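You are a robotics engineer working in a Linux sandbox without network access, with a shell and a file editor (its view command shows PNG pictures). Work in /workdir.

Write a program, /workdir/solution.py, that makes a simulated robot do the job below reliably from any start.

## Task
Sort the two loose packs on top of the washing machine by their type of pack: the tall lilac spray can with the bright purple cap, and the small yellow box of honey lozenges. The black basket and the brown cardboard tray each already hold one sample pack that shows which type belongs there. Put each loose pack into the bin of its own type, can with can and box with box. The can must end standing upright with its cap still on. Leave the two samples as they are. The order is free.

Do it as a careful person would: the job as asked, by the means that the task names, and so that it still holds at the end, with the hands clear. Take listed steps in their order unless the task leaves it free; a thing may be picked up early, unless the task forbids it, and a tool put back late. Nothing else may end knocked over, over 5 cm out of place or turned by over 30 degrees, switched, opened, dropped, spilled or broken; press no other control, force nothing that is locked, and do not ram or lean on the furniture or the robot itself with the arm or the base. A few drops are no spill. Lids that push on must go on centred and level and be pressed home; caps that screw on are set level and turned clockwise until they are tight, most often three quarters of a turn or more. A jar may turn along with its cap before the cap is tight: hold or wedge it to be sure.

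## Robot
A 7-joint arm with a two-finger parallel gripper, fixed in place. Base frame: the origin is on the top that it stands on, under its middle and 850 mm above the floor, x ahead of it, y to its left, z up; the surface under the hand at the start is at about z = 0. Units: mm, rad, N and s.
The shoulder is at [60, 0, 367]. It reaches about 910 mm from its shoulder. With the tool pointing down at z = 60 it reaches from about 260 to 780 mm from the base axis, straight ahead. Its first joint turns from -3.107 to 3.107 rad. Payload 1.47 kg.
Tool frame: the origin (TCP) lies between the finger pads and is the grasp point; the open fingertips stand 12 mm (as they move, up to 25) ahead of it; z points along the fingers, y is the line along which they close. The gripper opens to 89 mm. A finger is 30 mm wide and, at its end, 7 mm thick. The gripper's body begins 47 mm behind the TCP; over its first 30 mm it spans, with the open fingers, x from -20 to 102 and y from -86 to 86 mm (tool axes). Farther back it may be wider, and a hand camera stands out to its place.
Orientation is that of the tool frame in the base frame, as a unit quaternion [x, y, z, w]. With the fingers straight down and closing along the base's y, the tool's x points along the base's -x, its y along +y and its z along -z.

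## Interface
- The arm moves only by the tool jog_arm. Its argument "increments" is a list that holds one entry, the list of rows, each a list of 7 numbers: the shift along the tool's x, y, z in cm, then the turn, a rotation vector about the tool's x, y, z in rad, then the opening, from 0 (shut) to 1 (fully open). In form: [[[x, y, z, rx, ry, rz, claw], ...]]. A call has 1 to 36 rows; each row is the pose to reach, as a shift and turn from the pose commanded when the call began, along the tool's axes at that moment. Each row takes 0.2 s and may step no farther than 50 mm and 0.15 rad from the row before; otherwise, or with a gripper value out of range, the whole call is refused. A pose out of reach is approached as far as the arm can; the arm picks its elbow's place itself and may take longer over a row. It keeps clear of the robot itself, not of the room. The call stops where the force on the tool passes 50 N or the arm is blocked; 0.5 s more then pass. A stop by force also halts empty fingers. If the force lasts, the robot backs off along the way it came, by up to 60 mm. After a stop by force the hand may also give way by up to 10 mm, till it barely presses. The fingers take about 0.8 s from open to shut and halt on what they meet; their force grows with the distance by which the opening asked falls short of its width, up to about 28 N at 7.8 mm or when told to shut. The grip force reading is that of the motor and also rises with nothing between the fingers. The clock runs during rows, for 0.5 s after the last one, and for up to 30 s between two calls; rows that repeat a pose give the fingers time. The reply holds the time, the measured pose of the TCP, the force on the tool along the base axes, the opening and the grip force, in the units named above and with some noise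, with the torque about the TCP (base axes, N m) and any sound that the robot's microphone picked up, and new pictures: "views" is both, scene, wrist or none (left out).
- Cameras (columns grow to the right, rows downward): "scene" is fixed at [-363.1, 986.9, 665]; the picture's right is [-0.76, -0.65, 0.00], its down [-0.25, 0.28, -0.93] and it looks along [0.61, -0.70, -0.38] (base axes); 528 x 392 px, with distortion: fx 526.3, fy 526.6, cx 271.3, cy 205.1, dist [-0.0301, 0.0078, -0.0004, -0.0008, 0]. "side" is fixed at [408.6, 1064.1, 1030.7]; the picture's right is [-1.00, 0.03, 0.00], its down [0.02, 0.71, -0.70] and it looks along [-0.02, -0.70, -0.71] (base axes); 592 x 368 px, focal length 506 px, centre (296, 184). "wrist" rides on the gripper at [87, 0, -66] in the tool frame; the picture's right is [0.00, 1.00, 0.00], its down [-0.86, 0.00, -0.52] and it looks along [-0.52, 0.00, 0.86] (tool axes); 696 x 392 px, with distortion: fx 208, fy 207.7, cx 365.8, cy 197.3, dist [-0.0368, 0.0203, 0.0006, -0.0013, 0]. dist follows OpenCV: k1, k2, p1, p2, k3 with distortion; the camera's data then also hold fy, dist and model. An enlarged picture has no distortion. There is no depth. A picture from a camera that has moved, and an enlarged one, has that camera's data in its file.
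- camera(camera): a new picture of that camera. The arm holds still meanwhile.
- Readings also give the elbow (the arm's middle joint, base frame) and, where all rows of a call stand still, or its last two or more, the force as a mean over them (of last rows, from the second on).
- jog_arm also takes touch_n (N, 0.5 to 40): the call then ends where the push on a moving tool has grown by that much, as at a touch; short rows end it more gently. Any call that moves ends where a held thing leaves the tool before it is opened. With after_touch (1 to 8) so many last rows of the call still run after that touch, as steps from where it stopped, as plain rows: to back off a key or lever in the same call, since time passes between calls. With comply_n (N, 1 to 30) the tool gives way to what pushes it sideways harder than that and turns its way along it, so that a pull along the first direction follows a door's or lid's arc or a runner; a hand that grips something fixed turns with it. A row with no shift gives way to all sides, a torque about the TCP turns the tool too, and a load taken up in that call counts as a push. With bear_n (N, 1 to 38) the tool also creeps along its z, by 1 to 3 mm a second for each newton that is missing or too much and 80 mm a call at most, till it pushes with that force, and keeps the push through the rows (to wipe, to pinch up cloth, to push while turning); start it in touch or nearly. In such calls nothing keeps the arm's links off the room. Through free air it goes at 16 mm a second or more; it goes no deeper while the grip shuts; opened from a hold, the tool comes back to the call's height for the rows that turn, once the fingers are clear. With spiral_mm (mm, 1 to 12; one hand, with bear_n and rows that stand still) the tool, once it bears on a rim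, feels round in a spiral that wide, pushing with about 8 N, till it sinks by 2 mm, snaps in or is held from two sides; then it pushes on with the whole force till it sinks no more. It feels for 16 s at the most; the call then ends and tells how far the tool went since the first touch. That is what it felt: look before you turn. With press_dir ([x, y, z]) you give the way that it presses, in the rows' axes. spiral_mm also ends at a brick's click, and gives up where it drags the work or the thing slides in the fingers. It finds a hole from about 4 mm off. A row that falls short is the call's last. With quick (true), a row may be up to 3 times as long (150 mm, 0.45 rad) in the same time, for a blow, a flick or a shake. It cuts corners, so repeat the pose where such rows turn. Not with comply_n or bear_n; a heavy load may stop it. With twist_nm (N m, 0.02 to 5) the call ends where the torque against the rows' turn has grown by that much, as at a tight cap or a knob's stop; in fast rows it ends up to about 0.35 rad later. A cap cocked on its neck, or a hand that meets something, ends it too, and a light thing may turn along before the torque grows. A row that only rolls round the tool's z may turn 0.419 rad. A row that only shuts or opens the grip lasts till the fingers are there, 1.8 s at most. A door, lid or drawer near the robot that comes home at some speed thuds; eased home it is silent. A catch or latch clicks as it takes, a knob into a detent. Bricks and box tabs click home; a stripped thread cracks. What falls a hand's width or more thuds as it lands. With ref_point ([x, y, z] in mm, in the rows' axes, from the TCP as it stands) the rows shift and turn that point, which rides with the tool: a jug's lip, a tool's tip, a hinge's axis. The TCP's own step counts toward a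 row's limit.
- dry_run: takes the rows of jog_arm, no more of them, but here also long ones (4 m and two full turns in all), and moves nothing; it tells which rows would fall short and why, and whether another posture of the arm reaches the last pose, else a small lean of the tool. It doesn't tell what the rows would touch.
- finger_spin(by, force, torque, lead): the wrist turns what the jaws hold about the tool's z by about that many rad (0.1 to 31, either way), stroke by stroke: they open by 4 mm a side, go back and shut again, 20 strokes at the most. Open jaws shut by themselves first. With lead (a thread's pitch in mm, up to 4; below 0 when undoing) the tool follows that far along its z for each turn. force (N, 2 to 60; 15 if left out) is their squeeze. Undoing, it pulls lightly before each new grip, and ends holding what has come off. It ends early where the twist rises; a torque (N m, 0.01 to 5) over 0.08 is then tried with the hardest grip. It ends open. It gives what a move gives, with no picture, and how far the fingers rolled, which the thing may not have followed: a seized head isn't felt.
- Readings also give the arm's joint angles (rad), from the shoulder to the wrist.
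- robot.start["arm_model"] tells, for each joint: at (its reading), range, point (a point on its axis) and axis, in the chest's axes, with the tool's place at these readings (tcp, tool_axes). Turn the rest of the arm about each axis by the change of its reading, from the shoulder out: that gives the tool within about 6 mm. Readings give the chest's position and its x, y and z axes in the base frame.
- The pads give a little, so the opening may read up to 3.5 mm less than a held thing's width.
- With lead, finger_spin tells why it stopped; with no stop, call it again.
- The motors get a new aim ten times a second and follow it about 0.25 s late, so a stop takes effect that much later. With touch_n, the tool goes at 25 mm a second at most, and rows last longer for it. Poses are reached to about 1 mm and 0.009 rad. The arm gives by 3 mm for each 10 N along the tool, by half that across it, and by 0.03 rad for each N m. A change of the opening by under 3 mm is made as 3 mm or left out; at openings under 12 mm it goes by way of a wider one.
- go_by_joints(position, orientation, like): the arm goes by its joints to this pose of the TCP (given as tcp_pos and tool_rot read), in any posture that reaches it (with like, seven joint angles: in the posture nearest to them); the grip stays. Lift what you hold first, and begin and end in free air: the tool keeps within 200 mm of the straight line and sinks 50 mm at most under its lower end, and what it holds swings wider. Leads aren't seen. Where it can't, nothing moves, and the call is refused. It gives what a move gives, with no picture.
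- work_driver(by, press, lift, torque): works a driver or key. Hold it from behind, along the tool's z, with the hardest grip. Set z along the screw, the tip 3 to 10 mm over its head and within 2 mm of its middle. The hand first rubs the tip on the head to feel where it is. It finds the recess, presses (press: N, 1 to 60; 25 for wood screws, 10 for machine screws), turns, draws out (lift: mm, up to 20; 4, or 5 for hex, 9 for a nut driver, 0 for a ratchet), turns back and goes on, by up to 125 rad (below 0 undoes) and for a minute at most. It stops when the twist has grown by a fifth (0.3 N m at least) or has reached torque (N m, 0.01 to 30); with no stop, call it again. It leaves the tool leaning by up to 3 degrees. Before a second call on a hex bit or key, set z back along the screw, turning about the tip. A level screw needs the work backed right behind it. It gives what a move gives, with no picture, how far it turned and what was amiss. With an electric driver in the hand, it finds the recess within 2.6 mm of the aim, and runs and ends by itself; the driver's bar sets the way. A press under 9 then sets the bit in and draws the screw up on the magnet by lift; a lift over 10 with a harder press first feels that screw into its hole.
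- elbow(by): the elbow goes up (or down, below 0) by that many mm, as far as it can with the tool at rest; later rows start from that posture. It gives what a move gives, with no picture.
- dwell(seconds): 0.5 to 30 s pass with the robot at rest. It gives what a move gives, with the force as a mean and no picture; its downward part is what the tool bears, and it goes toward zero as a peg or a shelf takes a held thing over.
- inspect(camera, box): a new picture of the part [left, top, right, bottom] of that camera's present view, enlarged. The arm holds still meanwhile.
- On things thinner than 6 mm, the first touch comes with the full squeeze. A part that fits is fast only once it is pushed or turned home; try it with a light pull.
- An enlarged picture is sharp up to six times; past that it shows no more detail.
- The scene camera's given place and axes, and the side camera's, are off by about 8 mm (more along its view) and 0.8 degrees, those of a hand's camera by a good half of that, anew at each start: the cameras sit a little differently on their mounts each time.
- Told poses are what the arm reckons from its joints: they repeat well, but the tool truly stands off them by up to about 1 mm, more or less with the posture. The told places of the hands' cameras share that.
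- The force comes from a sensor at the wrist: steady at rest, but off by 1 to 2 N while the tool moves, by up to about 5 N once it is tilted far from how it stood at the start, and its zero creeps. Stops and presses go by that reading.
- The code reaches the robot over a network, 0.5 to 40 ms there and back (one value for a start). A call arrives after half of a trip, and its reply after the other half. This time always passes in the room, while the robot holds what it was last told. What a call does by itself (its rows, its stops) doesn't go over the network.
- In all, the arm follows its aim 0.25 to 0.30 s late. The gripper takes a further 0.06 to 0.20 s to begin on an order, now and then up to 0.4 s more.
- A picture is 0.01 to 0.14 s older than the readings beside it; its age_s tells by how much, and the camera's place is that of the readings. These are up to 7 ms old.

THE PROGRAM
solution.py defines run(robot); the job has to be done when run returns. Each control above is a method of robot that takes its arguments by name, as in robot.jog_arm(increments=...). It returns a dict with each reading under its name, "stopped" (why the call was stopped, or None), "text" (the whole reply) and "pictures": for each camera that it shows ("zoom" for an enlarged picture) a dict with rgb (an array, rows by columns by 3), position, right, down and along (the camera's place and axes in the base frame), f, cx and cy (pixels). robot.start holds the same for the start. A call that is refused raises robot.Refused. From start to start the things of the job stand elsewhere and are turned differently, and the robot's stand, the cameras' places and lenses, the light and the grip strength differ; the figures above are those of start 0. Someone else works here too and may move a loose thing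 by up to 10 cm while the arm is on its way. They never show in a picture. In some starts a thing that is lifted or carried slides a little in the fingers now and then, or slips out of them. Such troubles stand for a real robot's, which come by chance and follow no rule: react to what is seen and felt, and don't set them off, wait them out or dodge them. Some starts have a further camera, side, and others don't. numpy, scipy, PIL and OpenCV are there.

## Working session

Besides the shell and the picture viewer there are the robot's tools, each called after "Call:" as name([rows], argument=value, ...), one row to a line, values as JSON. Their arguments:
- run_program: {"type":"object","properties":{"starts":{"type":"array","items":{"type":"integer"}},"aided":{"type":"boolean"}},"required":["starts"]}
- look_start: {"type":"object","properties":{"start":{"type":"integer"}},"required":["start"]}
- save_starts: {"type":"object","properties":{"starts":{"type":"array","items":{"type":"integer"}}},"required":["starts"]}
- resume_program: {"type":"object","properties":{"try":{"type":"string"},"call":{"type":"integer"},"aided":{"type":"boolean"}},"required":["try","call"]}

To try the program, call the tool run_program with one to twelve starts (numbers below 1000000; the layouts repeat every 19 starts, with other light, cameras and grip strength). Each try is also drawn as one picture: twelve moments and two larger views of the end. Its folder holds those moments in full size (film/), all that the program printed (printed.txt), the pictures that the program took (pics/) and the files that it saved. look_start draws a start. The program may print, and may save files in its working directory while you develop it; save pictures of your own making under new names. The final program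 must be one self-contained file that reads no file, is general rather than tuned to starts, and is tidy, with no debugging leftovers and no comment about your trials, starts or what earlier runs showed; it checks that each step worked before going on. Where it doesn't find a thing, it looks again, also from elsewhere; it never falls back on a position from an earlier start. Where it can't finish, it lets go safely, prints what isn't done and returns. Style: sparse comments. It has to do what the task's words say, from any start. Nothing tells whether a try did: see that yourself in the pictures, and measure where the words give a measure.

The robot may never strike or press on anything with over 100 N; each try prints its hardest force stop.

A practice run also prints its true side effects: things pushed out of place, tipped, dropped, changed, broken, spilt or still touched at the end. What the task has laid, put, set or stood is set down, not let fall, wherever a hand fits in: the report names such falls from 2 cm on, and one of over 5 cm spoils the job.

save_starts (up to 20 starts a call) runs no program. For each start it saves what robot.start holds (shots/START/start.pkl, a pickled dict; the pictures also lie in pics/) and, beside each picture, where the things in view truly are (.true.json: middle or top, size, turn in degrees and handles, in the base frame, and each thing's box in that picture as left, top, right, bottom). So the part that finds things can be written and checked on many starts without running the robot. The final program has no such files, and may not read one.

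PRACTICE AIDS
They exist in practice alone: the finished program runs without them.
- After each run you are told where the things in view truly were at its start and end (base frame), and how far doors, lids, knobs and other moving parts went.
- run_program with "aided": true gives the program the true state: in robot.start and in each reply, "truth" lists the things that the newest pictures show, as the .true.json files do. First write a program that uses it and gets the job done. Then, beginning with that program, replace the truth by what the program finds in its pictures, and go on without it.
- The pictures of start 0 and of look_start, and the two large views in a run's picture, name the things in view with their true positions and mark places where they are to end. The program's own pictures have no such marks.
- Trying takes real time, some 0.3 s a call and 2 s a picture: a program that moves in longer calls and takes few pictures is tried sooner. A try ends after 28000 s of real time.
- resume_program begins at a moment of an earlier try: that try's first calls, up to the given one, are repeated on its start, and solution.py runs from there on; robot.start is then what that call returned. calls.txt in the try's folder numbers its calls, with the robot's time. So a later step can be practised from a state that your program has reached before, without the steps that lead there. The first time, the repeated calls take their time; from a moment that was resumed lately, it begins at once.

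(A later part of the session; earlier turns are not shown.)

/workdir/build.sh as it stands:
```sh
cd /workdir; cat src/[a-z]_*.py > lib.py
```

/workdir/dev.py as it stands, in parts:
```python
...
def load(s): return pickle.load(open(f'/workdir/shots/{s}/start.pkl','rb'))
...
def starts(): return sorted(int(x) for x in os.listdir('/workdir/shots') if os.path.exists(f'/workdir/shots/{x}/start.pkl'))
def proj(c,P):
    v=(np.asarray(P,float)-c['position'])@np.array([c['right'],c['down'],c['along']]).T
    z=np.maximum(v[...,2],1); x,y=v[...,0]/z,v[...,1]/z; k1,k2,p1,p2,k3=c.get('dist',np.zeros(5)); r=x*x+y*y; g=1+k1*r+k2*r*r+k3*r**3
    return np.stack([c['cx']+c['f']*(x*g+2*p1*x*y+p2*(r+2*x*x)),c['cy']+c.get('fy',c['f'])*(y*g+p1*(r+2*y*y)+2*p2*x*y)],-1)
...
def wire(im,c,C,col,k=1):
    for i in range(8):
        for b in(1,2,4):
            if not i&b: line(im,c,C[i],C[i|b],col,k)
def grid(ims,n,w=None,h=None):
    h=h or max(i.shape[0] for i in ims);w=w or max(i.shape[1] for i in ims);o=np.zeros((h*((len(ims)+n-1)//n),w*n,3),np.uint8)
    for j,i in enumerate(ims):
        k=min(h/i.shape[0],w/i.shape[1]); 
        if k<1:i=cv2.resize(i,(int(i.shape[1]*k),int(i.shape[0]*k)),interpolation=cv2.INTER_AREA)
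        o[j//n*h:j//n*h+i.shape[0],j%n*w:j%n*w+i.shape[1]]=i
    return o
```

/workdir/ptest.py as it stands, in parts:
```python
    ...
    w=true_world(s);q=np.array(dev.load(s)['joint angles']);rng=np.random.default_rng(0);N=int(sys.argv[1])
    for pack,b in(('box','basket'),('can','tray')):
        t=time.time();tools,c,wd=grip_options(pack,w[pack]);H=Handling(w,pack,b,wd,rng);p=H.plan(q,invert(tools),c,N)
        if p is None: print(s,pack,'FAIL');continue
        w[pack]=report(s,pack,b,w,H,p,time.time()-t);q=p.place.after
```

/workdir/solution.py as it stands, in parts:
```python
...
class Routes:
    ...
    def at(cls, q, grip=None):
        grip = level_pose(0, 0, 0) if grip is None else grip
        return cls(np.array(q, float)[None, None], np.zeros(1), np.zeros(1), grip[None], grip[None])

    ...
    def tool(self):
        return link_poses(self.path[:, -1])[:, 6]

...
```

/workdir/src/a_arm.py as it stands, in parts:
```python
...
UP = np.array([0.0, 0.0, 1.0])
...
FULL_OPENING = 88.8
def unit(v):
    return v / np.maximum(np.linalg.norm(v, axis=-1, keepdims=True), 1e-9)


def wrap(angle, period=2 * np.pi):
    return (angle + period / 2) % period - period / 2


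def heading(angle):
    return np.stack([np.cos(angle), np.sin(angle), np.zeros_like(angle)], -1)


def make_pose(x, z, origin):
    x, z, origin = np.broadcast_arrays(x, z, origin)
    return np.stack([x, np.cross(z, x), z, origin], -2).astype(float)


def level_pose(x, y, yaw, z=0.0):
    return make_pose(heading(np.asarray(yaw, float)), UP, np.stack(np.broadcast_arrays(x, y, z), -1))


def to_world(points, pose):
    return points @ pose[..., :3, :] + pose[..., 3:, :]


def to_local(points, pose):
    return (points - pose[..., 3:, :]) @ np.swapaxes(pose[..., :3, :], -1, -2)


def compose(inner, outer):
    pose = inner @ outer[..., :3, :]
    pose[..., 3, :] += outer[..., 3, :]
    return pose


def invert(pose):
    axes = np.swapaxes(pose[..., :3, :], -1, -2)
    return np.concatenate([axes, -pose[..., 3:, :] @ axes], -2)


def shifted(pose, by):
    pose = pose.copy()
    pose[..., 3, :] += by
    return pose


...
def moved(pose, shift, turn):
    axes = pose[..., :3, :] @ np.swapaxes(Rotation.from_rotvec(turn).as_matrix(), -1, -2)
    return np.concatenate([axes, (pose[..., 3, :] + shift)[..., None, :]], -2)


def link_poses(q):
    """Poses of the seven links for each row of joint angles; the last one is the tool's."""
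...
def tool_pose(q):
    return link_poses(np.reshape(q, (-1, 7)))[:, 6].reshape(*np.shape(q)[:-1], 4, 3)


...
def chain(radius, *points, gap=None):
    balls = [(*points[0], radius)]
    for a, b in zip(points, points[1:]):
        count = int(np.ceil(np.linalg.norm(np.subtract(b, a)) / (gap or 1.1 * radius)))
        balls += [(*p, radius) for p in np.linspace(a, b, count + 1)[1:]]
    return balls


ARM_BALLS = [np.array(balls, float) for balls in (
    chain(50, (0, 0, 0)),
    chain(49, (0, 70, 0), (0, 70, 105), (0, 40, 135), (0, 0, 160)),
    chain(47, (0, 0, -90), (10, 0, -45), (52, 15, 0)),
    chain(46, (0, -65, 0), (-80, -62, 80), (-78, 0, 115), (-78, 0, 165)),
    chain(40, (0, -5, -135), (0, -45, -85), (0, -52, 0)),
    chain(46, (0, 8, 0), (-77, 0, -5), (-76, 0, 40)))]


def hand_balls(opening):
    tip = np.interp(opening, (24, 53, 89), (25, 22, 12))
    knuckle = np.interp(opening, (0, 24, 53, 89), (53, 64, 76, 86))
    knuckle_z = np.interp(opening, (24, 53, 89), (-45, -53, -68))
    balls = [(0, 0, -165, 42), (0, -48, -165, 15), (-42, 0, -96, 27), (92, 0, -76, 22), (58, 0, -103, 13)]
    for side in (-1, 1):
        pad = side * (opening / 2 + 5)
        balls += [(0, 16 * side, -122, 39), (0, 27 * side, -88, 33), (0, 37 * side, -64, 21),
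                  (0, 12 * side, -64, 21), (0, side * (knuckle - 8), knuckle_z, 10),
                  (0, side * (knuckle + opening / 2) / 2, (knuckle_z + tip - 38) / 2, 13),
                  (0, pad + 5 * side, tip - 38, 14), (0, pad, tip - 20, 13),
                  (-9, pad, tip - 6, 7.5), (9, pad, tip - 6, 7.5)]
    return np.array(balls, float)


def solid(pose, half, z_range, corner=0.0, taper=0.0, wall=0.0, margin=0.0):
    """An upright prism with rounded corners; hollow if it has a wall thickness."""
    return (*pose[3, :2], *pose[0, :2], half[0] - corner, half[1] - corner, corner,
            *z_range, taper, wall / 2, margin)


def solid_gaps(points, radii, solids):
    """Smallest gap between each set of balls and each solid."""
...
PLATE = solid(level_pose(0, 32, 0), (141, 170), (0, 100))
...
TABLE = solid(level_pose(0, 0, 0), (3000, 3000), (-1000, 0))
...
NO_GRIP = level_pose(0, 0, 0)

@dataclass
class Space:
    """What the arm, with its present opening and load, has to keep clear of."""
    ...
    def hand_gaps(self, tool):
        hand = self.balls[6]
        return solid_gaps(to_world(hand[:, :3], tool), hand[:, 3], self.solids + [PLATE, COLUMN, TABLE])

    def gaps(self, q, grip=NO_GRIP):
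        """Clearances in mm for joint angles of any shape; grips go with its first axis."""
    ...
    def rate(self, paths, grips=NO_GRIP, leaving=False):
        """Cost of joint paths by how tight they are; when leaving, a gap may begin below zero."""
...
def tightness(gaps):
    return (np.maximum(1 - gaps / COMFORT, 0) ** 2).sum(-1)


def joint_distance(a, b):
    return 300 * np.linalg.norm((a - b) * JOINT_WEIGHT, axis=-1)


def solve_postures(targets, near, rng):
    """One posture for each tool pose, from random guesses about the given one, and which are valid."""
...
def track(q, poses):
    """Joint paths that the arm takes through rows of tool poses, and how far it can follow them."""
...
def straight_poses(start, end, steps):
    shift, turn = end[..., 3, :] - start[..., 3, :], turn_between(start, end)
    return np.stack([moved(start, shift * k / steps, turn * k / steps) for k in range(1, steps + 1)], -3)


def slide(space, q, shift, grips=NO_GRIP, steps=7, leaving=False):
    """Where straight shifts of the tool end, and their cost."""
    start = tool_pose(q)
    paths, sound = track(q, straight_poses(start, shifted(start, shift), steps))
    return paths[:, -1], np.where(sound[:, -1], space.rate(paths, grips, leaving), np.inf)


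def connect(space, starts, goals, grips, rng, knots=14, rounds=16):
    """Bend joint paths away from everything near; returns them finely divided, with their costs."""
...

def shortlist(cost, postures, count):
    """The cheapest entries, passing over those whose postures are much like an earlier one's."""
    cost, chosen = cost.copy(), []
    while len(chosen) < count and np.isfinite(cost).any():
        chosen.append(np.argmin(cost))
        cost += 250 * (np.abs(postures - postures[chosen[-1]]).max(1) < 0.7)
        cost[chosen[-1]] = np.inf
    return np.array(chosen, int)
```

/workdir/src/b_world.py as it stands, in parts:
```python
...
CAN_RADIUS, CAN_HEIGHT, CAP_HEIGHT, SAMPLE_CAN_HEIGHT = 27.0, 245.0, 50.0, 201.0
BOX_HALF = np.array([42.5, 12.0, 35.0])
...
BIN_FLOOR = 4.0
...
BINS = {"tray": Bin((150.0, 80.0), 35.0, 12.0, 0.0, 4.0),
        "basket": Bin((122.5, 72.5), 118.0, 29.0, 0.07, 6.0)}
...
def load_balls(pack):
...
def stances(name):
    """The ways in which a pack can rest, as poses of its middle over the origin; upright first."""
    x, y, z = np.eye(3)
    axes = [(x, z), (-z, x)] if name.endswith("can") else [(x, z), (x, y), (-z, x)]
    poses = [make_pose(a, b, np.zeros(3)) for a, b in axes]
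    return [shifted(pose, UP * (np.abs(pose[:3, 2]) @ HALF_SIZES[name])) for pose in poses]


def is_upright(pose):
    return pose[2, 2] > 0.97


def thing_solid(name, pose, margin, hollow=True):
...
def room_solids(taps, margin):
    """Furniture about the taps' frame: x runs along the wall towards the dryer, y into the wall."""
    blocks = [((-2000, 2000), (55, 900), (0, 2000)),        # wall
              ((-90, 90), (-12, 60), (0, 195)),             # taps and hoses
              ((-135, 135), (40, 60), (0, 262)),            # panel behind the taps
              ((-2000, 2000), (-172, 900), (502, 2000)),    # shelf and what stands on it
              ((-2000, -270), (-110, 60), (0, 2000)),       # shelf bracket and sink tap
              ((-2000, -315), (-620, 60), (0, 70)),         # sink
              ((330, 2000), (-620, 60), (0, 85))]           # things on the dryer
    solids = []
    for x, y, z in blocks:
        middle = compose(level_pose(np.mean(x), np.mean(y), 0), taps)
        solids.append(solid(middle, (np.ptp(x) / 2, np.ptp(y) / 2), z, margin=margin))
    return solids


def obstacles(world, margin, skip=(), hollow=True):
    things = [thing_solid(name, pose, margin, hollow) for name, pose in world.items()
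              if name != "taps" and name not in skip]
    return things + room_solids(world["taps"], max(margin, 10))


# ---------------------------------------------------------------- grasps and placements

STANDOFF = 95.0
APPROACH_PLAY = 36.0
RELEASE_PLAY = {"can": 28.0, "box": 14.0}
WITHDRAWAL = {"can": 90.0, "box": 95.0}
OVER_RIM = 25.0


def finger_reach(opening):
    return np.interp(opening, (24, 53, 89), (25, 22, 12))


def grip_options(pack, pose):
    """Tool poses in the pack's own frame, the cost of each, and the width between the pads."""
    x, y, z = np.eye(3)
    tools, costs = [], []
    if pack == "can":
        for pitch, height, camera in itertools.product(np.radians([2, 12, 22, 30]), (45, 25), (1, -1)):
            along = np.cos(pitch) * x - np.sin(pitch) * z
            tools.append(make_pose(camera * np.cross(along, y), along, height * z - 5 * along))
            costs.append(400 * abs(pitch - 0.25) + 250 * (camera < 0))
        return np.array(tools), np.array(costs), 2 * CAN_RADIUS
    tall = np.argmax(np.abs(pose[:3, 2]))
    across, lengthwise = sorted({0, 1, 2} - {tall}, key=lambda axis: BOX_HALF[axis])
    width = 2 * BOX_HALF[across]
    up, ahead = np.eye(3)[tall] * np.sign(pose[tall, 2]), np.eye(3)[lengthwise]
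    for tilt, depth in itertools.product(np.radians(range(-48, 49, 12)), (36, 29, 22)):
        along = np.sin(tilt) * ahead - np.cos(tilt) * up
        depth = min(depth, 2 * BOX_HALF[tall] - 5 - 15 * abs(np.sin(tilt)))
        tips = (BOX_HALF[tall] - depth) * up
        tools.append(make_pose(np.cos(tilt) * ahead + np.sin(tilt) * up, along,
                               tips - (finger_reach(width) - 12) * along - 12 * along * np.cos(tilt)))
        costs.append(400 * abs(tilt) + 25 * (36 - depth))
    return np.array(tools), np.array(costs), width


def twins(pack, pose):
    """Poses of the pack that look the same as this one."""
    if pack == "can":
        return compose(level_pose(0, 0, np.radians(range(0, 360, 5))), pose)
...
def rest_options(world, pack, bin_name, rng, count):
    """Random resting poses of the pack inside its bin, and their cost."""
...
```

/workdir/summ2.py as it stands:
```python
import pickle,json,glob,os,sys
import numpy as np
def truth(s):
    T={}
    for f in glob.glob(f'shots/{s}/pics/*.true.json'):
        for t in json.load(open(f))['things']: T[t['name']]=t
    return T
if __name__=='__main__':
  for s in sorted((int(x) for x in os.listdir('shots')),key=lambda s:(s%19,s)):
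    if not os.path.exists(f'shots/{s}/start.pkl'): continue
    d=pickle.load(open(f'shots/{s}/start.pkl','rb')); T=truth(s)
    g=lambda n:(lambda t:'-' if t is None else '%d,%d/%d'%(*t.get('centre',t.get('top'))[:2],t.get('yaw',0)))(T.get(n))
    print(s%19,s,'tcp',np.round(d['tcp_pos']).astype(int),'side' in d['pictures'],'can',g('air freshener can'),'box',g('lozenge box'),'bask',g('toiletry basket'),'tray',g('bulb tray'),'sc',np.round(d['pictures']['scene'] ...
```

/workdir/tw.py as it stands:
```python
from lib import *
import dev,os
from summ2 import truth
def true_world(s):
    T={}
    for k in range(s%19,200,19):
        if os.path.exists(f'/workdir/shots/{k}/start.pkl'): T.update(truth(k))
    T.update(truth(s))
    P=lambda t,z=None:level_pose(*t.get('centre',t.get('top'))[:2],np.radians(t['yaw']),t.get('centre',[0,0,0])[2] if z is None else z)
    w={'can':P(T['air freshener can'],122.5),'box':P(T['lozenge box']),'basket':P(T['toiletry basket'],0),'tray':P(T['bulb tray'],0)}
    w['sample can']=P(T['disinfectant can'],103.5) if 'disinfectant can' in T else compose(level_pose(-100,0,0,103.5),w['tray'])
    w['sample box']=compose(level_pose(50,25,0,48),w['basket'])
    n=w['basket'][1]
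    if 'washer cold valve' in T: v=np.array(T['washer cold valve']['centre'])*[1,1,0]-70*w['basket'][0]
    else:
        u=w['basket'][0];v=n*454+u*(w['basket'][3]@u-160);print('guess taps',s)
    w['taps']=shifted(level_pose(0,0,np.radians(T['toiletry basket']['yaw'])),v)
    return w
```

```bash
cd /workdir && export OMP_NUM_THREADS=1 OPENBLAS_NUM_THREADS=1 && cat > h1.py <<'E'
from tw import *
np.set_printoptions(suppress=True,precision=1,linewidth=170)
w=true_world(5);rng=np.random.default_rng(0)
tools,c,wd=grip_options('box',w['box']);G=invert(tools)
rests,rc=rest_options(w,'box','basket',rng,60000);m=rests[:,2,2]>.9;rests=rests[m]
S=[thing_solid(k,w[k],0) for k in('basket','sample box')]
hb=hand_balls(34);lb=load_balls('box');lg=solid_gaps(to_world(lb[:,:3],rests),lb[:,3],S)
for k,(tilt,depth) in enumerate(itertools.product(range(-48,49,12),(36,29,22))):
    T=compose(invert(G[k]),rests);P=to_world(hb[:,:3],T);g=solid_gaps(P,hb[:,3],S);mm=np.minimum(g.min(1),lg.min(1));i=mm.argmax()
    pb=solid_gaps(P[i][:,None],np.zeros(1),S)-hb[:,3:];loc=compose(rests[i],invert(w['basket']))
    print(tilt,depth,'gap',g[i],lg[i],'at',loc[3,:2],'%.0f'%np.degrees(np.arctan2(loc[0,1],loc[0,0])),'z %.0f'%T[i,3,2],'ball',hb[pb[:,0].argmin()],hb[pb[:,1].argmin()])
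for s in dev.starts():
    w=true_world(s);g=Space(obstacles(w,0),88.8).gaps(np.array([dev.load(s)['joint angles']]))[0];n=len(obstacles(w,0))+1
    print(s,'shelf %.0f'%(g[9]+16),'min %.0f'%g.min(),g.argmin(),end=' | ')
E
python h1.py
```

```text
-48 36 gap [-13.2 -14.4] [ 5.3 15.7] at [ 26.3 -28.5] 163 z 52 ball [ 92.   0. -76.  22.] [  0.   42.6 -30.9  13. ]
-48 29 gap [ -5.3 -12.1] [9.4 8.9] at [-54.1   5.5] -6 z 59 ball [  0.  -60.1 -47.8  10. ] [  0. -37. -64.  21.]
-48 22 gap [-4.8 -5.1] [9.4 8.9] at [-54.1   5.5] -6 z 66 ball [  0.  -60.1 -47.8  10. ] [  0. -37. -64.  21.]
-36 36 gap [-5.7 -3.6] [30.8  6.4] at [-11.8  -7.7] 171 z 56 ball [  0.  -60.1 -47.8  10. ] [-9.  22.  18.   7.5]
-36 29 gap [-4.5 -0. ] [9.2 8.8] at [-54.2  14.7] -17 z 63 ball [  0.  -60.1 -47.8  10. ] [  0.  -42.6 -30.9  13. ]
-36 22 gap [-3.4 10. ] [18.9 19.8] at [-28.3 -13.7] 161 z 70 ball [  0. -27. -88.  33.] [-9.  22.  18.   7.5]
-24 36 gap [0.7 5.9] [ 6.7 28.6] at [-40.6   6.8] -84 z 60 ball [  0.  27. -88.  33.] [  0. -27. -14.  14.]
-24 29 gap [5.7 5.9] [ 6.7 28.6] at [-40.6   6.8] -84 z 67 ball [  0.  27. -88.  33.] [  0. -27. -14.  14.]
-24 22 gap [9.1 5.9] [ 6.7 28.6] at [-40.6   6.8] -84 z 74 ball [  0.   60.1 -47.8  10. ] [  0. -27. -14.  14.]
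-12 36 gap [7.3 8. ] [12.8 17.3] at [-36.9  -0.5] -98 z 62 ball [  0.   60.1 -47.8  10. ] [ -9.  -22.   18.    7.5]
-12 29 gap [7.8 8. ] [12.8 17.3] at [-36.9  -0.5] -98 z 69 ball [  0.   60.1 -47.8  10. ] [ -9.  -22.   18.    7.5]
-12 22 gap [8.6 8. ] [12.8 17.3] at [-36.9  -0.5] -98 z 76 ball [  0.   60.1 -47.8  10. ] [ -9.  -22.   18.    7.5]
0 36 gap [8.4 9.8] [6.3 5.9] at [-31.7  -7. ] -108 z 63 ball [ 92.   0. -76.  22.] [ -9.  -22.   18.    7.5]
0 29 gap [ 8.6 11.1] [10.3 13.7] at [-42.9   3.7] 66 z 70 ball [  0.  -60.1 -47.8  10. ] [  0.  27. -14.  14.]
0 22 gap [11.7 12.4] [19.3 28. ] at [-49.   -1.1] -42 z 77 ball [  0.   60.1 -47.8  10. ] [  0.  -42.6 -30.9  13. ]
12 36 gap [8.1 8.1] [13.5 27.5] at [-40.1  -7.6] -41 z 62 ball [  0.  -60.1 -47.8  10. ] [  0.  -42.6 -30.9  13. ]
12 29 gap [11.3 16.1] [11.6 18.5] at [-52.1  -3.9] -122 z 69 ball [  0.   60.1 -47.8  10. ] [  0.  -42.6 -30.9  13. ]
12 22 gap [11.8 16.2] [14.2 12.1] at [-47.6  -2.3] -126 z 76 ball [  0.   60.1 -47.8  10. ] [  0. -27. -14.  14.]
24 36 gap [ 5.8 10.5] [ 5.9 19.5] at [-59.2 -16.7] -143 z 60 ball [-42.   0. -96.  27.] [-42.   0. -96.  27.]
24 29 gap [ 7.2 17.5] [ 5.9 19.5] at [-59.2 -16.7] -143 z 67 ball [  0.   60.1 -47.8  10. ] [-42.   0. -96.  27.]
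24 22 gap [6.6 6. ] [ 6.5 23.9] at [-27. -15.] -40 z 74 ball [  0.  -60.1 -47.8  10. ] [  0.  -42.6 -30.9  13. ]
36 36 gap [-5.4 -5.9] [ 7.8 12.9] at [-56.3  11.7] 155 z 56 ball [  0.  -60.1 -47.8  10. ] [  0.  37. -64.  21.]
36 29 gap [-2.9  1.1] [ 5.5 12.4] at [-57.8  13.4] 163 z 63 ball [  0.   60.1 -47.8  10. ] [  0.  37. -64.  21.]
36 22 gap [1.3 3.3] [ 7.8 17.4] at [-54.1 -18.3] -150 z 70 ball [  0.   60.1 -47.8  10. ] [-42.   0. -96.  27.]
48 36 gap [-10.8 -10.6] [12.8 12.9] at [ 12.9 -20. ] -18 z 52 ball [   0.   16. -122.   39.] [  0. -27. -14.  14.]
48 29 gap [ -8.7 -10.6] [12.8 12.9] at [ 12.9 -20. ] -18 z 59 ball [-42.   0. -96.  27.] [  0. -27. -14.  14.]
48 22 gap [-5.  -5.1] [ 6.3 11.6] at [-57.   16.4] 164 z 66 ball [  0.   60.1 -47.8  10. ] [  0.  37. -64.  21.]
0 shelf 134 min 62 33 | 1 shelf 137 min 70 33 | 3 shelf 6 min -10 9 | 4 shelf 106 min 64 33 | 5 shelf 196 min 63 33 | 6 shelf 22 min 6 9 | 7 shelf 148 min 62 33 | 8 shelf -15 min -31 9 | 9 shelf 16 min -0 9 | 10 shelf 10 min -6 9 | 11 shelf 133 min 58 37 | 12 shelf 4 min -12 9 | 13 shelf 90 min 65 33 | guess taps 14
14 shelf 124 min 48 37 | 15 shelf 102 min 63 33 | 16 shelf 2 min -14 9 | 17 shelf -16 min -32 9 | 18 shelf 25 min 9 9 | 19 shelf -16 min -32 9 | 20 shelf 96 min 52 37 | 22 shelf 2 min -14 9 | 23 shelf 105 min 65 33 | 24 shelf 55 min 39 9 | 25 shelf 120 min 63 33 | 26 shelf -16 min -32 9 | 27 shelf 17 min 1 9 | 28 shelf -16 min -32 9 | 29 shelf -16 min -32 9 | 30 shelf 90 min 63 33 | 31 shelf 135 min 62 33 | 32 shelf -16 min -32 9 | guess taps 33
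33 shelf 126 min 62 33 | 34 shelf -16 min -32 9 | 35 shelf 127 min 62 33 | 36 shelf -15 min -31 9 | 
```

```bash
cd /workdir && export OMP_NUM_THREADS=1 OPENBLAS_NUM_THREADS=1 && cat > h2.py <<'E'
from tw import *
import cv2,sys
for s in (8,17,19,26,28,29,32,34,36,3,16,12):
    d=dev.load(s);w=true_world(s);L=link_poses(np.array([d['joint angles']]))[0]
    print(s,np.round(d['tcp_pos']),'wrist in taps',to_local(L[5,3:],w['taps'])[0].round(),'flange',to_local(L[6,3:],w['taps'])[0].round(),'elbow',to_local(L[3,3:],w['taps'])[0].round(),np.round(d['force'],1))
ims=[]
for a in sys.argv[1:]:
    s,cam=a.split(':');s=int(s);d=dev.load(s)
    w=true_world(s);c=d['pictures'][cam];k=3;L=link_poses(np.array([d['joint angles']]))[0]
    im=cv2.resize(c['rgb'][...,::-1],None,fx=k,fy=k,interpolation=cv2.INTER_CUBIC)
    dev.wire(im,c,to_world(np.array(list(itertools.product((-340,700),(-167,55),(502,530))),float),w['taps']),(0,0,255),k)
    for j,B in enumerate(ARM_BALLS+[hand_balls(88.8)]):
        for p,r in zip(to_world(B[:,:3],L[j]),B[:,3]):
            u=(dev.proj(c,p)+.5)*k;cv2.circle(im,tuple(map(int,u)),int(r*c['f']*k/((p-c['position'])@c['along'])),[(0,255,0),(255,0,0)][j%2],1,cv2.LINE_AA)
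    u=(dev.proj(c,L[5,3])*k).astype(int);x0=np.clip(u[0]-350,0,im.shape[1]-700);y0=np.clip(u[1]-150,0,im.shape[0]-650);ims.append(im[y0:y0+650,x0:x0+700])
cv2.imwrite('m1.png',dev.grid(ims,2))
E
python h2.py 26:scene 34:scene 19:scene 17:scene
```

```text
8 [320.  12. 220.] wrist in taps [-209. -208.  466.] flange [-192. -134.  220.] elbow [-253. -516.  628.] [0. 0. 0.]
17 [ 313. -236.  220.] wrist in taps [   2. -195.  467.] flange [  56. -141.  220.] elbow [-200. -404.  664.] [0. 0. 0.]
19 [ 295. -125.  220.] wrist in taps [ 403. -232.  467.] flange [ 400. -157.  220.] elbow [ 439. -540.  633.] [0. 0. 0.]
26 [ 290. -134.  219.] wrist in taps [ 413. -229.  467.] flange [ 410. -153.  220.] elbow [ 446. -534.  636.] [0. 0. 0.]
28 [319. -25. 220.] wrist in taps [-179. -207.  467.] flange [-156. -135.  220.] elbow [-253. -508.  632.] [0. 0. 0.]
29 [309.  86. 220.] wrist in taps [ -27. -252.  467.] flange [ -22. -175.  220.] elbow [ -87. -563.  619.] [0. 0. 0.]
32 [314. -66. 220.] wrist in taps [-164. -198.  467.] flange [-115. -140.  220.] elbow [-341. -467.  607.] [0. 0. 0.]
34 [320. -13. 220.] wrist in taps [ 340. -235.  467.] flange [ 302. -169.  220.] elbow [ 510. -494.  632.] [0. 0. 0.]
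36 [ 302. -107.  220.] wrist in taps [-124. -208.  466.] flange [ -73. -153.  219.] elbow [-313. -458.  626.] [0. 0. 0.]
3 [319.  32. 247.] wrist in taps [ 346. -268.  494.] flange [ 271. -251.  247.] elbow [ 662. -380.  599.] [0. 0. 0.]
16 [356.  62. 348.] wrist in taps [ 298. -264.  595.] flange [ 224. -247.  348.] elbow [ 631. -372.  619.] [0. 0. 0.]
12 [320.  23. 296.] wrist in taps [ 351. -266.  542.] flange [ 278. -244.  295.] elbow [ 673. -396.  591.] [0. 0. 0.]
```

View /workdir/m1.png

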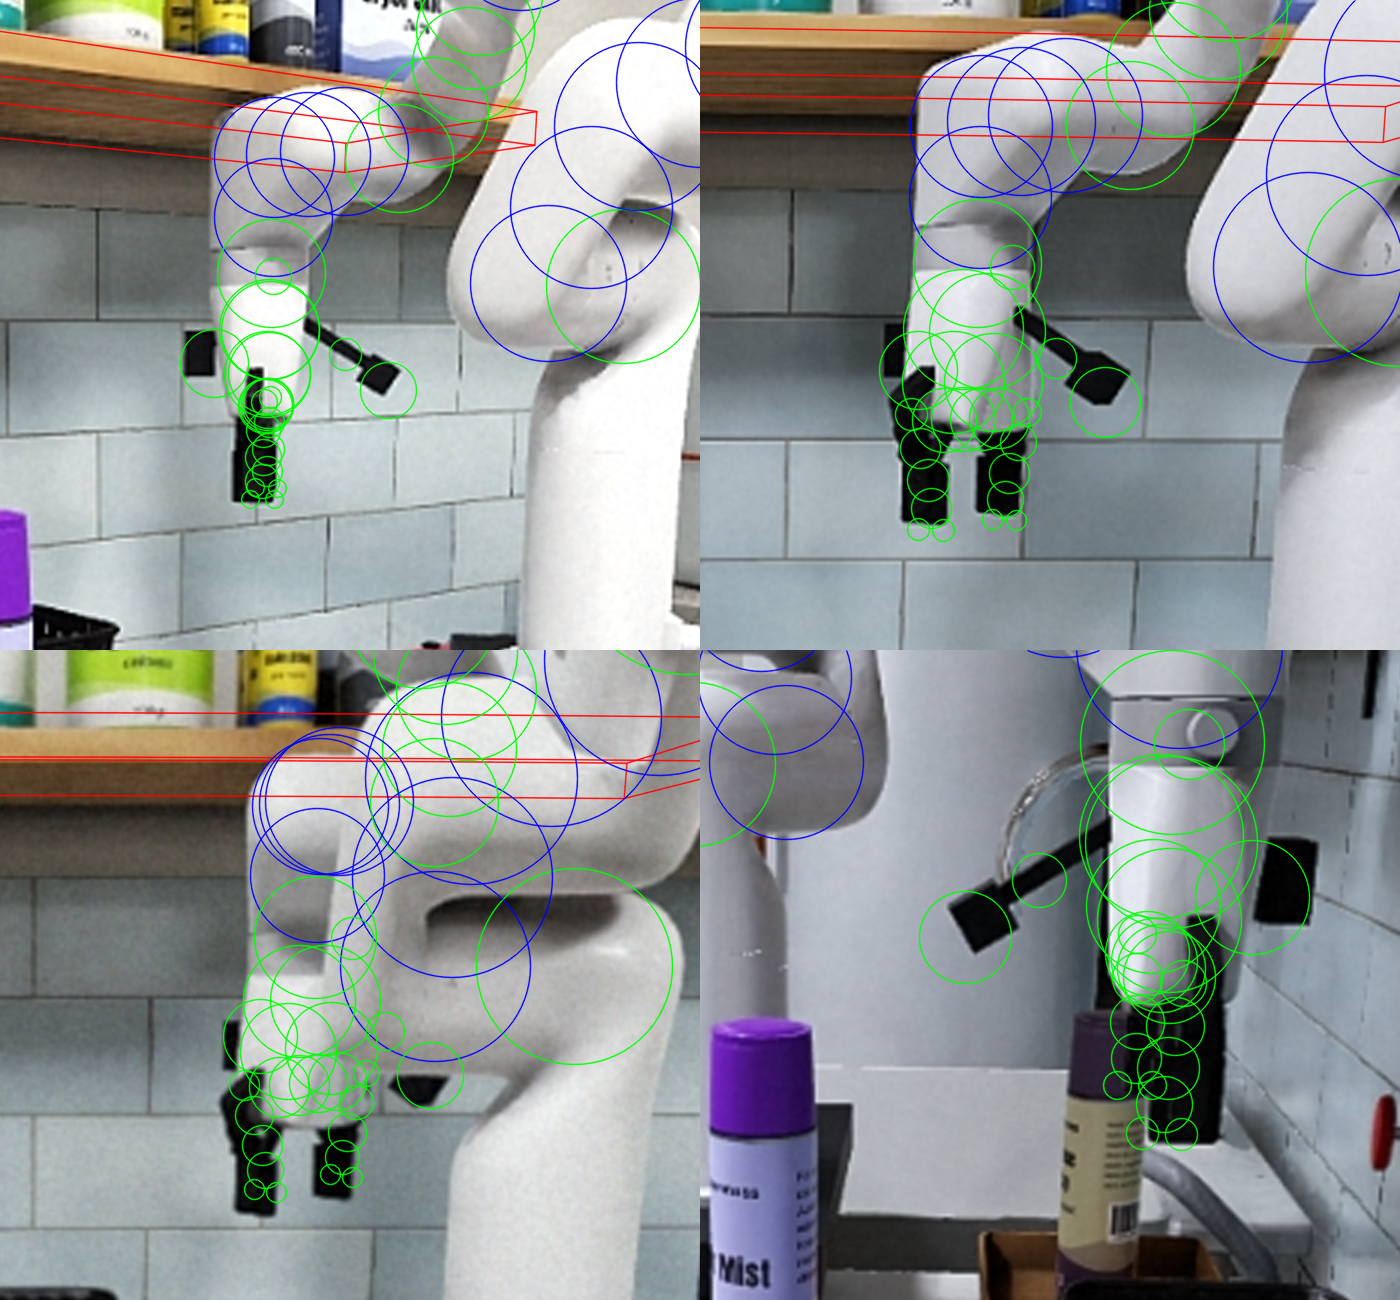

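```bash
cd /workdir && export OMP_NUM_THREADS=1 OPENBLAS_NUM_THREADS=1 && python - <<'E'
p='src/a_arm.py';s=open(p).read()
s=s.replace("chain(46, (0, 8, 0), (-77, 0, -5), (-76, 0, 40)))]","chain(45, (0, 8, 1), (-79, 0, 1), (-76, 0, 40)))]")
s=s.replace('''def slide(space, q, shift, grips=NO_GRIP, steps=7, leaving=False):
    """Where straight shifts of the tool end, and their cost."""
    start = tool_pose(q)
    paths, sound = track(q, straight_poses(start, shifted(start, shift), steps))
''','''def slide(space, q, targets, grips=NO_GRIP, steps=7, leaving=False):
    """Where straight moves of the tool end, and their cost."""
    paths, sound = track(q, straight_poses(tool_pose(q), targets, steps))
''')
s=s.replace('''def hand_balls(opening):
    tip = np.interp(opening, (24, 53, 89), (25, 22, 12))
''','''def finger_reach(opening):
    return np.interp(opening, (24, 53, 89), (25, 22, 12))


def hand_balls(opening):
    tip = finger_reach(opening)
''')
open(p,'w').write(s)
p='src/b_world.py';s=open(p).read()
s=s.replace("(-172, 900), (502, 2000)","(-170, 900), (508, 2000)")
s=s.replace("solids.append(solid(middle, (np.ptp(x) / 2, np.ptp(y) / 2), z, margin=margin))","solids.append(solid(middle, (np.ptp(x) / 2 + margin, np.ptp(y) / 2 + margin), z))")
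s=s[:s.index('# ---------------------------------------------------------------- grasps and placements')]
s+='''# ---------------------------------------------------------------- grasps and placements

STANDOFF = 95.0
APPROACH_PLAY = 36.0
RELEASE_PLAY = {"can": 28.0, "box": 11.0}
WITHDRAWAL = 92.0
OVER_RIM = 24.0


def grip_options(pack, pose):
    """Poses of the pack in the tool's frame, the cost of each, and the width between the pads."""
    x, y, z = np.eye(3)
    tools, costs = [], []
    if pack == "can":
        for pitch, height, camera in itertools.product(np.radians([2, 12, 21, 29]), (45, 25), (1, -1)):
            along = np.cos(pitch) * x - np.sin(pitch) * z
            tools.append(make_pose(camera * np.cross(along, y), along, height * z - 5 * along))
            costs.append(900 * abs(pitch - 0.25) + 500 * (camera < 0) + 60 * (height > 30))
        return invert(np.array(tools)), np.array(costs), 2 * CAN_RADIUS
    tall = np.argmax(np.abs(pose[:3, 2]))
    across, lengthwise = sorted({0, 1, 2} - {tall}, key=lambda axis: BOX_HALF[axis])
    width = 2 * BOX_HALF[across]
    up, ahead = np.eye(3)[tall] * np.sign(pose[tall, 2]), np.eye(3)[lengthwise]
    tilts = (-24, -12, 0, 8, 16, 24) if across == 1 else range(-60, 61, 12)
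    for tilt, depth in itertools.product(np.radians(tilts), (35, 29, 23)):
        along = np.sin(tilt) * ahead - np.cos(tilt) * up
        sunk = min(depth, 2 * BOX_HALF[tall] - 5 - 15 * abs(np.sin(tilt)))
        tips = (BOX_HALF[tall] - sunk) * up + 12 * np.sin(tilt) * ahead
        tools.append(make_pose(np.cos(tilt) * ahead + np.sin(tilt) * up, along, tips - finger_reach(width) * along))
        costs.append(300 * abs(tilt) + 4 * (35 - depth) ** 2)
    return invert(np.array(tools)), np.array(costs), width


def twins(pack, pose):
    """Poses of the pack that look the same as this one."""
    if pack == "can":
        return compose(level_pose(0, 0, np.radians(range(0, 360, 5))), pose)
    return np.array([pose, moved(pose, 0, np.pi * pose[np.argmax(np.abs(pose[:3, 2]))])])


def resting_ways(pack):
    if pack == "can":
        return np.array(stances(pack)[:1])
    return np.array(stances(pack) + [moved(pose, 0, [np.pi, 0, 0]) for pose in stances(pack)])


def within_reach(tool):
    return np.linalg.norm(tool[:, 3] - 247 * tool[:, 2] - [60, 0, 367], axis=1) < 720


def draw(score, group, count, rng, softness):
    """Indices of entries with a low score, spread over the groups."""
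    usable = np.flatnonzero(np.isfinite(score))
    if not len(usable):
        return usable
    score, group = score[usable], group[usable]
    lowest = np.full(group.max() + 1, np.inf)
    np.minimum.at(lowest, group, score)
    weight = np.exp((lowest[group] - score) / softness)
    weight *= np.exp((score.min() - lowest[group]) / 1500) / np.bincount(group, weight)[group]
    return rng.choice(usable, count, p=weight / weight.sum())


@dataclass
class Visits:
    """Ways to a contact pose and away from it, as the postures before, at and after it."""
    before: np.ndarray
    at: np.ndarray
    after: np.ndarray
    grip: np.ndarray
    cost: np.ndarray

    def __getitem__(self, i):
        return Visits(self.before[i], self.at[i], self.after[i], self.grip[i], self.cost[i])


@dataclass
class Plan:
    cost: float
    grip: np.ndarray
    travel: np.ndarray
    pick: Visits
    carry: np.ndarray
    place: Visits


class NoWay(Exception):
    pass


class Handling:
    """Plans how one pack gets from where it is into its bin."""

    def __init__(self, world, pack, bin_name, width, rng):
        self.world, self.pack, self.bin_name, self.rng = world, pack, bin_name, rng
        balls, near = load_balls(pack), obstacles(world, 1, [pack])
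        opening = min(width + APPROACH_PLAY, FULL_OPENING)
        self.travel = Space(obstacles(world, 10, hollow=False), opening)
        self.approach = Space(near, opening, arm_solids=[thing_solid(pack, world[pack], 5)])
        self.hold = Space(near, width, balls)
        self.carry = Space(obstacles(world, 7, [pack]), width, balls, pack == "can" and is_upright(world[pack]),
                           load_solids=[TABLE])
        self.release = Space(near, min(width + RELEASE_PLAY[pack], FULL_OPENING))

    def hand_cost(self, space, tools):
        cost = np.full(len(tools), np.inf)
        usable = within_reach(tools) & (tools[:, 2, 2] < 0.02)
        gaps = space.hand_gaps(tools[usable])
        cost[usable] = np.where(gaps.min(1) > 0, 1500 * tightness(gaps), np.inf)
        return cost

    def postures(self, space, tools, near):
        if not len(tools):
            raise NoWay
        q, valid = solve_postures(tools, near, self.rng)
        valid &= space.gaps(q).min(1) > 0
        if not valid.any():
            raise NoWay
        return q[valid], valid

    def picks(self, near, grips, grip_cost, count):
        poses = twins(self.pack, self.world[self.pack])
        grip, twin = np.indices((len(grips), len(poses))).reshape(2, -1)
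        tools = compose(invert(grips[grip]), poses[twin])
        cost = grip_cost[grip] + 5000 * np.abs(tools[:, 1, 2])
        drawn = draw(cost + self.hand_cost(self.approach, tools), grip, count, self.rng, 600)
        q, valid = self.postures(self.approach, tools[drawn], near)
        grip, tools, cost = grip[drawn[valid]], tools[drawn[valid]], cost[drawn[valid]]
        before, way_in = slide(self.approach, q, shifted(tools, -STANDOFF * tools[:, 2]))
        rise = self.rng.choice([45, 60, 100, 140], (len(q), 1))
        after, way_out = slide(self.hold, q, shifted(tools, rise * UP), grips[grip], leaving=True)
        ends = self.travel.rate(before[:, None]) + self.carry.rate(after[:, None], grips[grip])
        return Visits(before, q, after, grip, cost + way_in + way_out + ends)

    def rests(self, grips, count):
        """Tool poses that set the pack down with room to spare, their grips and their costs."""
        rng, ways, balls = self.rng, resting_ways(self.pack), load_balls(self.pack)
        grip, way = np.indices((len(grips), len(ways))).reshape(2, -1)
        downward = np.flatnonzero(compose(invert(grips[grip]), ways[way])[:, 2, 2] < 0.02)
        if not len(downward):
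            raise NoWay
        drawn = rng.choice(downward, 12 * count)
        grip, way = grip[drawn], way[drawn]
        spots = rng.uniform(-1, 1, (len(grip), 3)) * [*np.subtract(BINS[self.bin_name].half, 45), np.pi]
        for size, jitter in ((3 * count, 1.0), (3 * count, 0.4), (count, 0.0)):
            rests = compose(ways[way], compose(level_pose(*spots.T, BIN_FLOOR), self.world[self.bin_name]))
            tools = compose(invert(grips[grip]), rests)
            room = solid_gaps(to_world(balls[:, :3], rests), balls[:, 3], self.hold.solids + [PLATE]).min(1)
            cost = 1500 * np.maximum(1 - room / (45 if self.pack == "can" else 25), 0) ** 2
            score = np.where(room > 4, cost + self.hand_cost(self.release, tools), np.inf)
            sector = (wrap(spots[:, 2]) // (np.pi / 4) + 4).astype(int)
            drawn = draw(score, 9 * grip + sector, size, rng, 200)
            if not len(drawn):
                raise NoWay
            grip, way = grip[drawn], way[drawn]
            spots = spots[drawn] + rng.normal(size=(size, 3)) * [6, 6, 0.1] * jitter
        return tools[drawn], grip, cost[drawn]

    def places(self, near, grips, count):
        tools, grip, cost = self.rests(grips, count)
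        q, valid = self.postures(self.release, tools, near)
        tools, grip, cost, n = tools[valid], grip[valid], cost[valid], len(q)
        over = shifted(tools, (BINS[self.bin_name].height + OVER_RIM - BIN_FLOOR) * UP)
        back = -tools[:, 2]
        if self.pack == "box":
            back = unit(back + UP * self.rng.choice([0, 9], (n, 1)))
            lean = self.rng.choice([0, 0.2, 0.35], (n, 1))
            away = np.arctan2(*self.world["taps"][0, 1::-1]) + self.rng.normal(0, 0.7, n)
            over = moved(over, 30 * lean * UP, lean * heading(away))
        before, way_in = slide(self.hold, q, over, grips[grip], steps=10)
        after, way_out = slide(self.release, q, shifted(tools, WITHDRAWAL * back))
        return Visits(before, q, after, grip, cost + way_in + way_out + self.carry.rate(before[:, None], grips[grip]))

    def plan(self, q, grips, grip_cost=None, count=2000):
        """The cheapest whole motion; without costs of grips, the one grip is already taken."""
        if grip_cost is None:
            picks = Visits(q[None], q[None], q[None], np.zeros(1, int), np.zeros(1))
        else:
            picks = self.picks(q, grips, grip_cost, count)
        picks = picks[shortlist(picks.cost + 1.5 * joint_distance(picks.before, q), picks.at, 300, 20)]
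        used, picks.grip = np.unique(picks.grip, return_inverse=True)
        grips = grips[used]
        places = self.places(picks.after[self.rng.integers(len(picks.cost), size=count)], grips, count)
        i, j = np.nonzero((picks.grip[:, None] == places.grip) & np.isfinite(places.cost))
        guess = (picks.cost[i] + places.cost[j] + 1.5 * joint_distance(picks.before[i], q)
                 + 2 * joint_distance(picks.after[i], places.before[j]))
        best = shortlist(guess, np.hstack([picks.at[i], places.at[j]]), 16)
        picks, places = picks[i[best]], places[j[best]]
        carries, cost = connect(self.carry, picks.after, places.before, grips[picks.grip], self.rng)
        travels = carries[:, :1]
        if grip_cost is not None:
            travels, travel_cost = connect(self.travel, q, picks.before, NO_GRIP, self.rng)
            cost += travel_cost
        cost += picks.cost + places.cost
        k = shortlist(cost, places.at, 1)[0]
        return Plan(cost[k], grips[picks.grip[k]], travels[k], picks[k], carries[k], places[k])
'''
s=s.replace('''class NoWay(Exception):
    pass


''','')
open(p,'w').write(s)
p='src/a_arm.py';s=open(p).read()
s=s.replace('''def shortlist(cost, postures, count):''','''def shortlist(cost, postures, count, repeat_cost=250):''').replace("cost += 250 * (np.abs","cost += repeat_cost * (np.abs").replace("    return np.array(chosen, int)\n","    if not chosen:\n        raise NoWay\n    return np.array(chosen)\n")
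s=s.replace('''@dataclass
class Space:''','''class NoWay(Exception):
    """No clear motion was found."""


@dataclass
class Space:''')
open(p,'w').write(s)
p='ptest.py';s=open(p).read()
s=s.replace("""tools,c,wd=grip_options(pack,w[pack]);H=Handling(w,pack,b,wd,rng);p=H.plan(q,invert(tools),c,N)
        if p is None: print(s,pack,'FAIL');continue""","""G,c,wd=grip_options(pack,w[pack]);H=Handling(w,pack,b,wd,rng)
        try:p=H.plan(q,G,c,N)
        except NoWay:
            import traceback;print(s,pack,'FAIL',[f.name+str(f.lineno) for f in traceback.extract_tb(sys.exc_info()[2])]);continue""").replace("(('box','basket'),('can','tray'))","(('can','tray'),('box','basket'))")
open(p,'w').write(s)
E
sh build.sh; (python ptest.py 2000 0 1 3 4 5 6 7 8 9 > p1.txt 2>&1 &) ; python ptest.py 2000 10 11 12 13 14 15 16 17 18 > p2.txt 2>&1; sleep 5; cat p1.txt p2.txt
```

```text
10 can t2.4 cost 3185 (385 185) gaps tr 37 pk 38 ca 30 pl 32 len 1094 410 sw 0.3 0.7 rest [ 54.   3. 126.] yaw 178 pitch 21 z 169
10 box t3.3 cost 2790 (231 1486) gaps tr 37 pk 33 ca 20 pl 9 len 572 472 sw 1.1 0.3 rest [-55.  -4.  39.] yaw -137 pitch 82 z 60
11 can t2.7 cost 1269 (387 219) gaps tr 33 pk 29 ca 38 pl 23 len 498 166 sw 0.5 0.2 rest [ 66.  -0. 127.] yaw -158 pitch 21 z 169
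11 box FAIL ['<module>14', 'plan634', 'picks582', 'postures569']
12 can t2.8 cost 2773 (304 182) gaps tr 36 pk 46 ca 38 pl 27 len 819 180 sw 0.5 0.0 rest [ 49.   5. 126.] yaw -167 pitch 21 z 169
12 box t3.1 cost 2907 (332 1572) gaps tr 24 pk 33 ca 12 pl 11 len 498 313 sw 0.2 0.4 rest [-54.  -4.  39.] yaw -132 pitch 82 z 60
13 can t2.6 cost 1803 (310 264) gaps tr 39 pk 34 ca 32 pl 24 len 890 339 sw 0.5 0.1 rest [ -3. -11. 126.] yaw 163 pitch 12 z 169
13 box t3.0 cost 4751 (498 3134) gaps tr 36 pk 40 ca 14 pl 3 len 567 297 sw 0.3 0.0 rest [-43.  -1.  39.] yaw -88 pitch 114 z 64
guess taps 14
14 can t2.6 cost 1087 (299 172) gaps tr 29 pk 34 ca 35 pl 35 len 487 129 sw 0.1 0.1 rest [ 47.  -1. 127.] yaw -148 pitch 21 z 169
14 box t3.3 cost 2801 (513 1638) gaps tr 37 pk 18 ca 35 pl 5 len 388 262 sw 0.5 0.1 rest [-49.  -9.  39.] yaw -37 pitch 74 z 65
15 can t2.6 cost 1205 (305 137) gaps tr 36 pk 32 ca 31 pl 47 len 607 155 sw 0.9 0.4 rest [ 55.   2. 127.] yaw -130 pitch 21 z 169
15 box t2.7 cost 3324 (477 1701) gaps tr 29 pk 18 ca 22 pl 4 len 737 400 sw 1.1 0.5 rest [-47.  -1.  39.] yaw -33 pitch 90 z 66
16 can t2.5 cost 2829 (407 182) gaps tr 37 pk 19 ca 24 pl 48 len 560 226 sw 0.2 0.1 rest [ -3.   7. 127.] yaw -152 pitch 21 z 169
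16 box FAIL ['<module>14', 'plan634', 'picks582', 'postures569']
17 can t2.2 cost 3045 (304 235) gaps tr 30 pk 23 ca 26 pl 34 len 1010 277 sw 0.4 0.5 rest [  4.   0. 127.] yaw 176 pitch 12 z 169
17 box t2.9 cost 3852 (367 1741) gaps tr 25 pk 30 ca 9 pl 11 len 550 766 sw 0.0 0.9 rest [-54.  -5.  39.] yaw -135 pitch 82 z 60
18 can t2.6 cost 2428 (1026 335) gaps tr 39 pk 46 ca 27 pl 30 len 523 362 sw 0.1 0.2 rest [ 69.  -7. 127.] yaw 149 pitch 168 z 169
18 box t3.6 cost 3159 (238 1869) gaps tr 38 pk 37 ca 14 pl 8 len 416 456 sw 0.2 0.4 rest [-48.  -2.  39.] yaw -45 pitch 82 z 60
```

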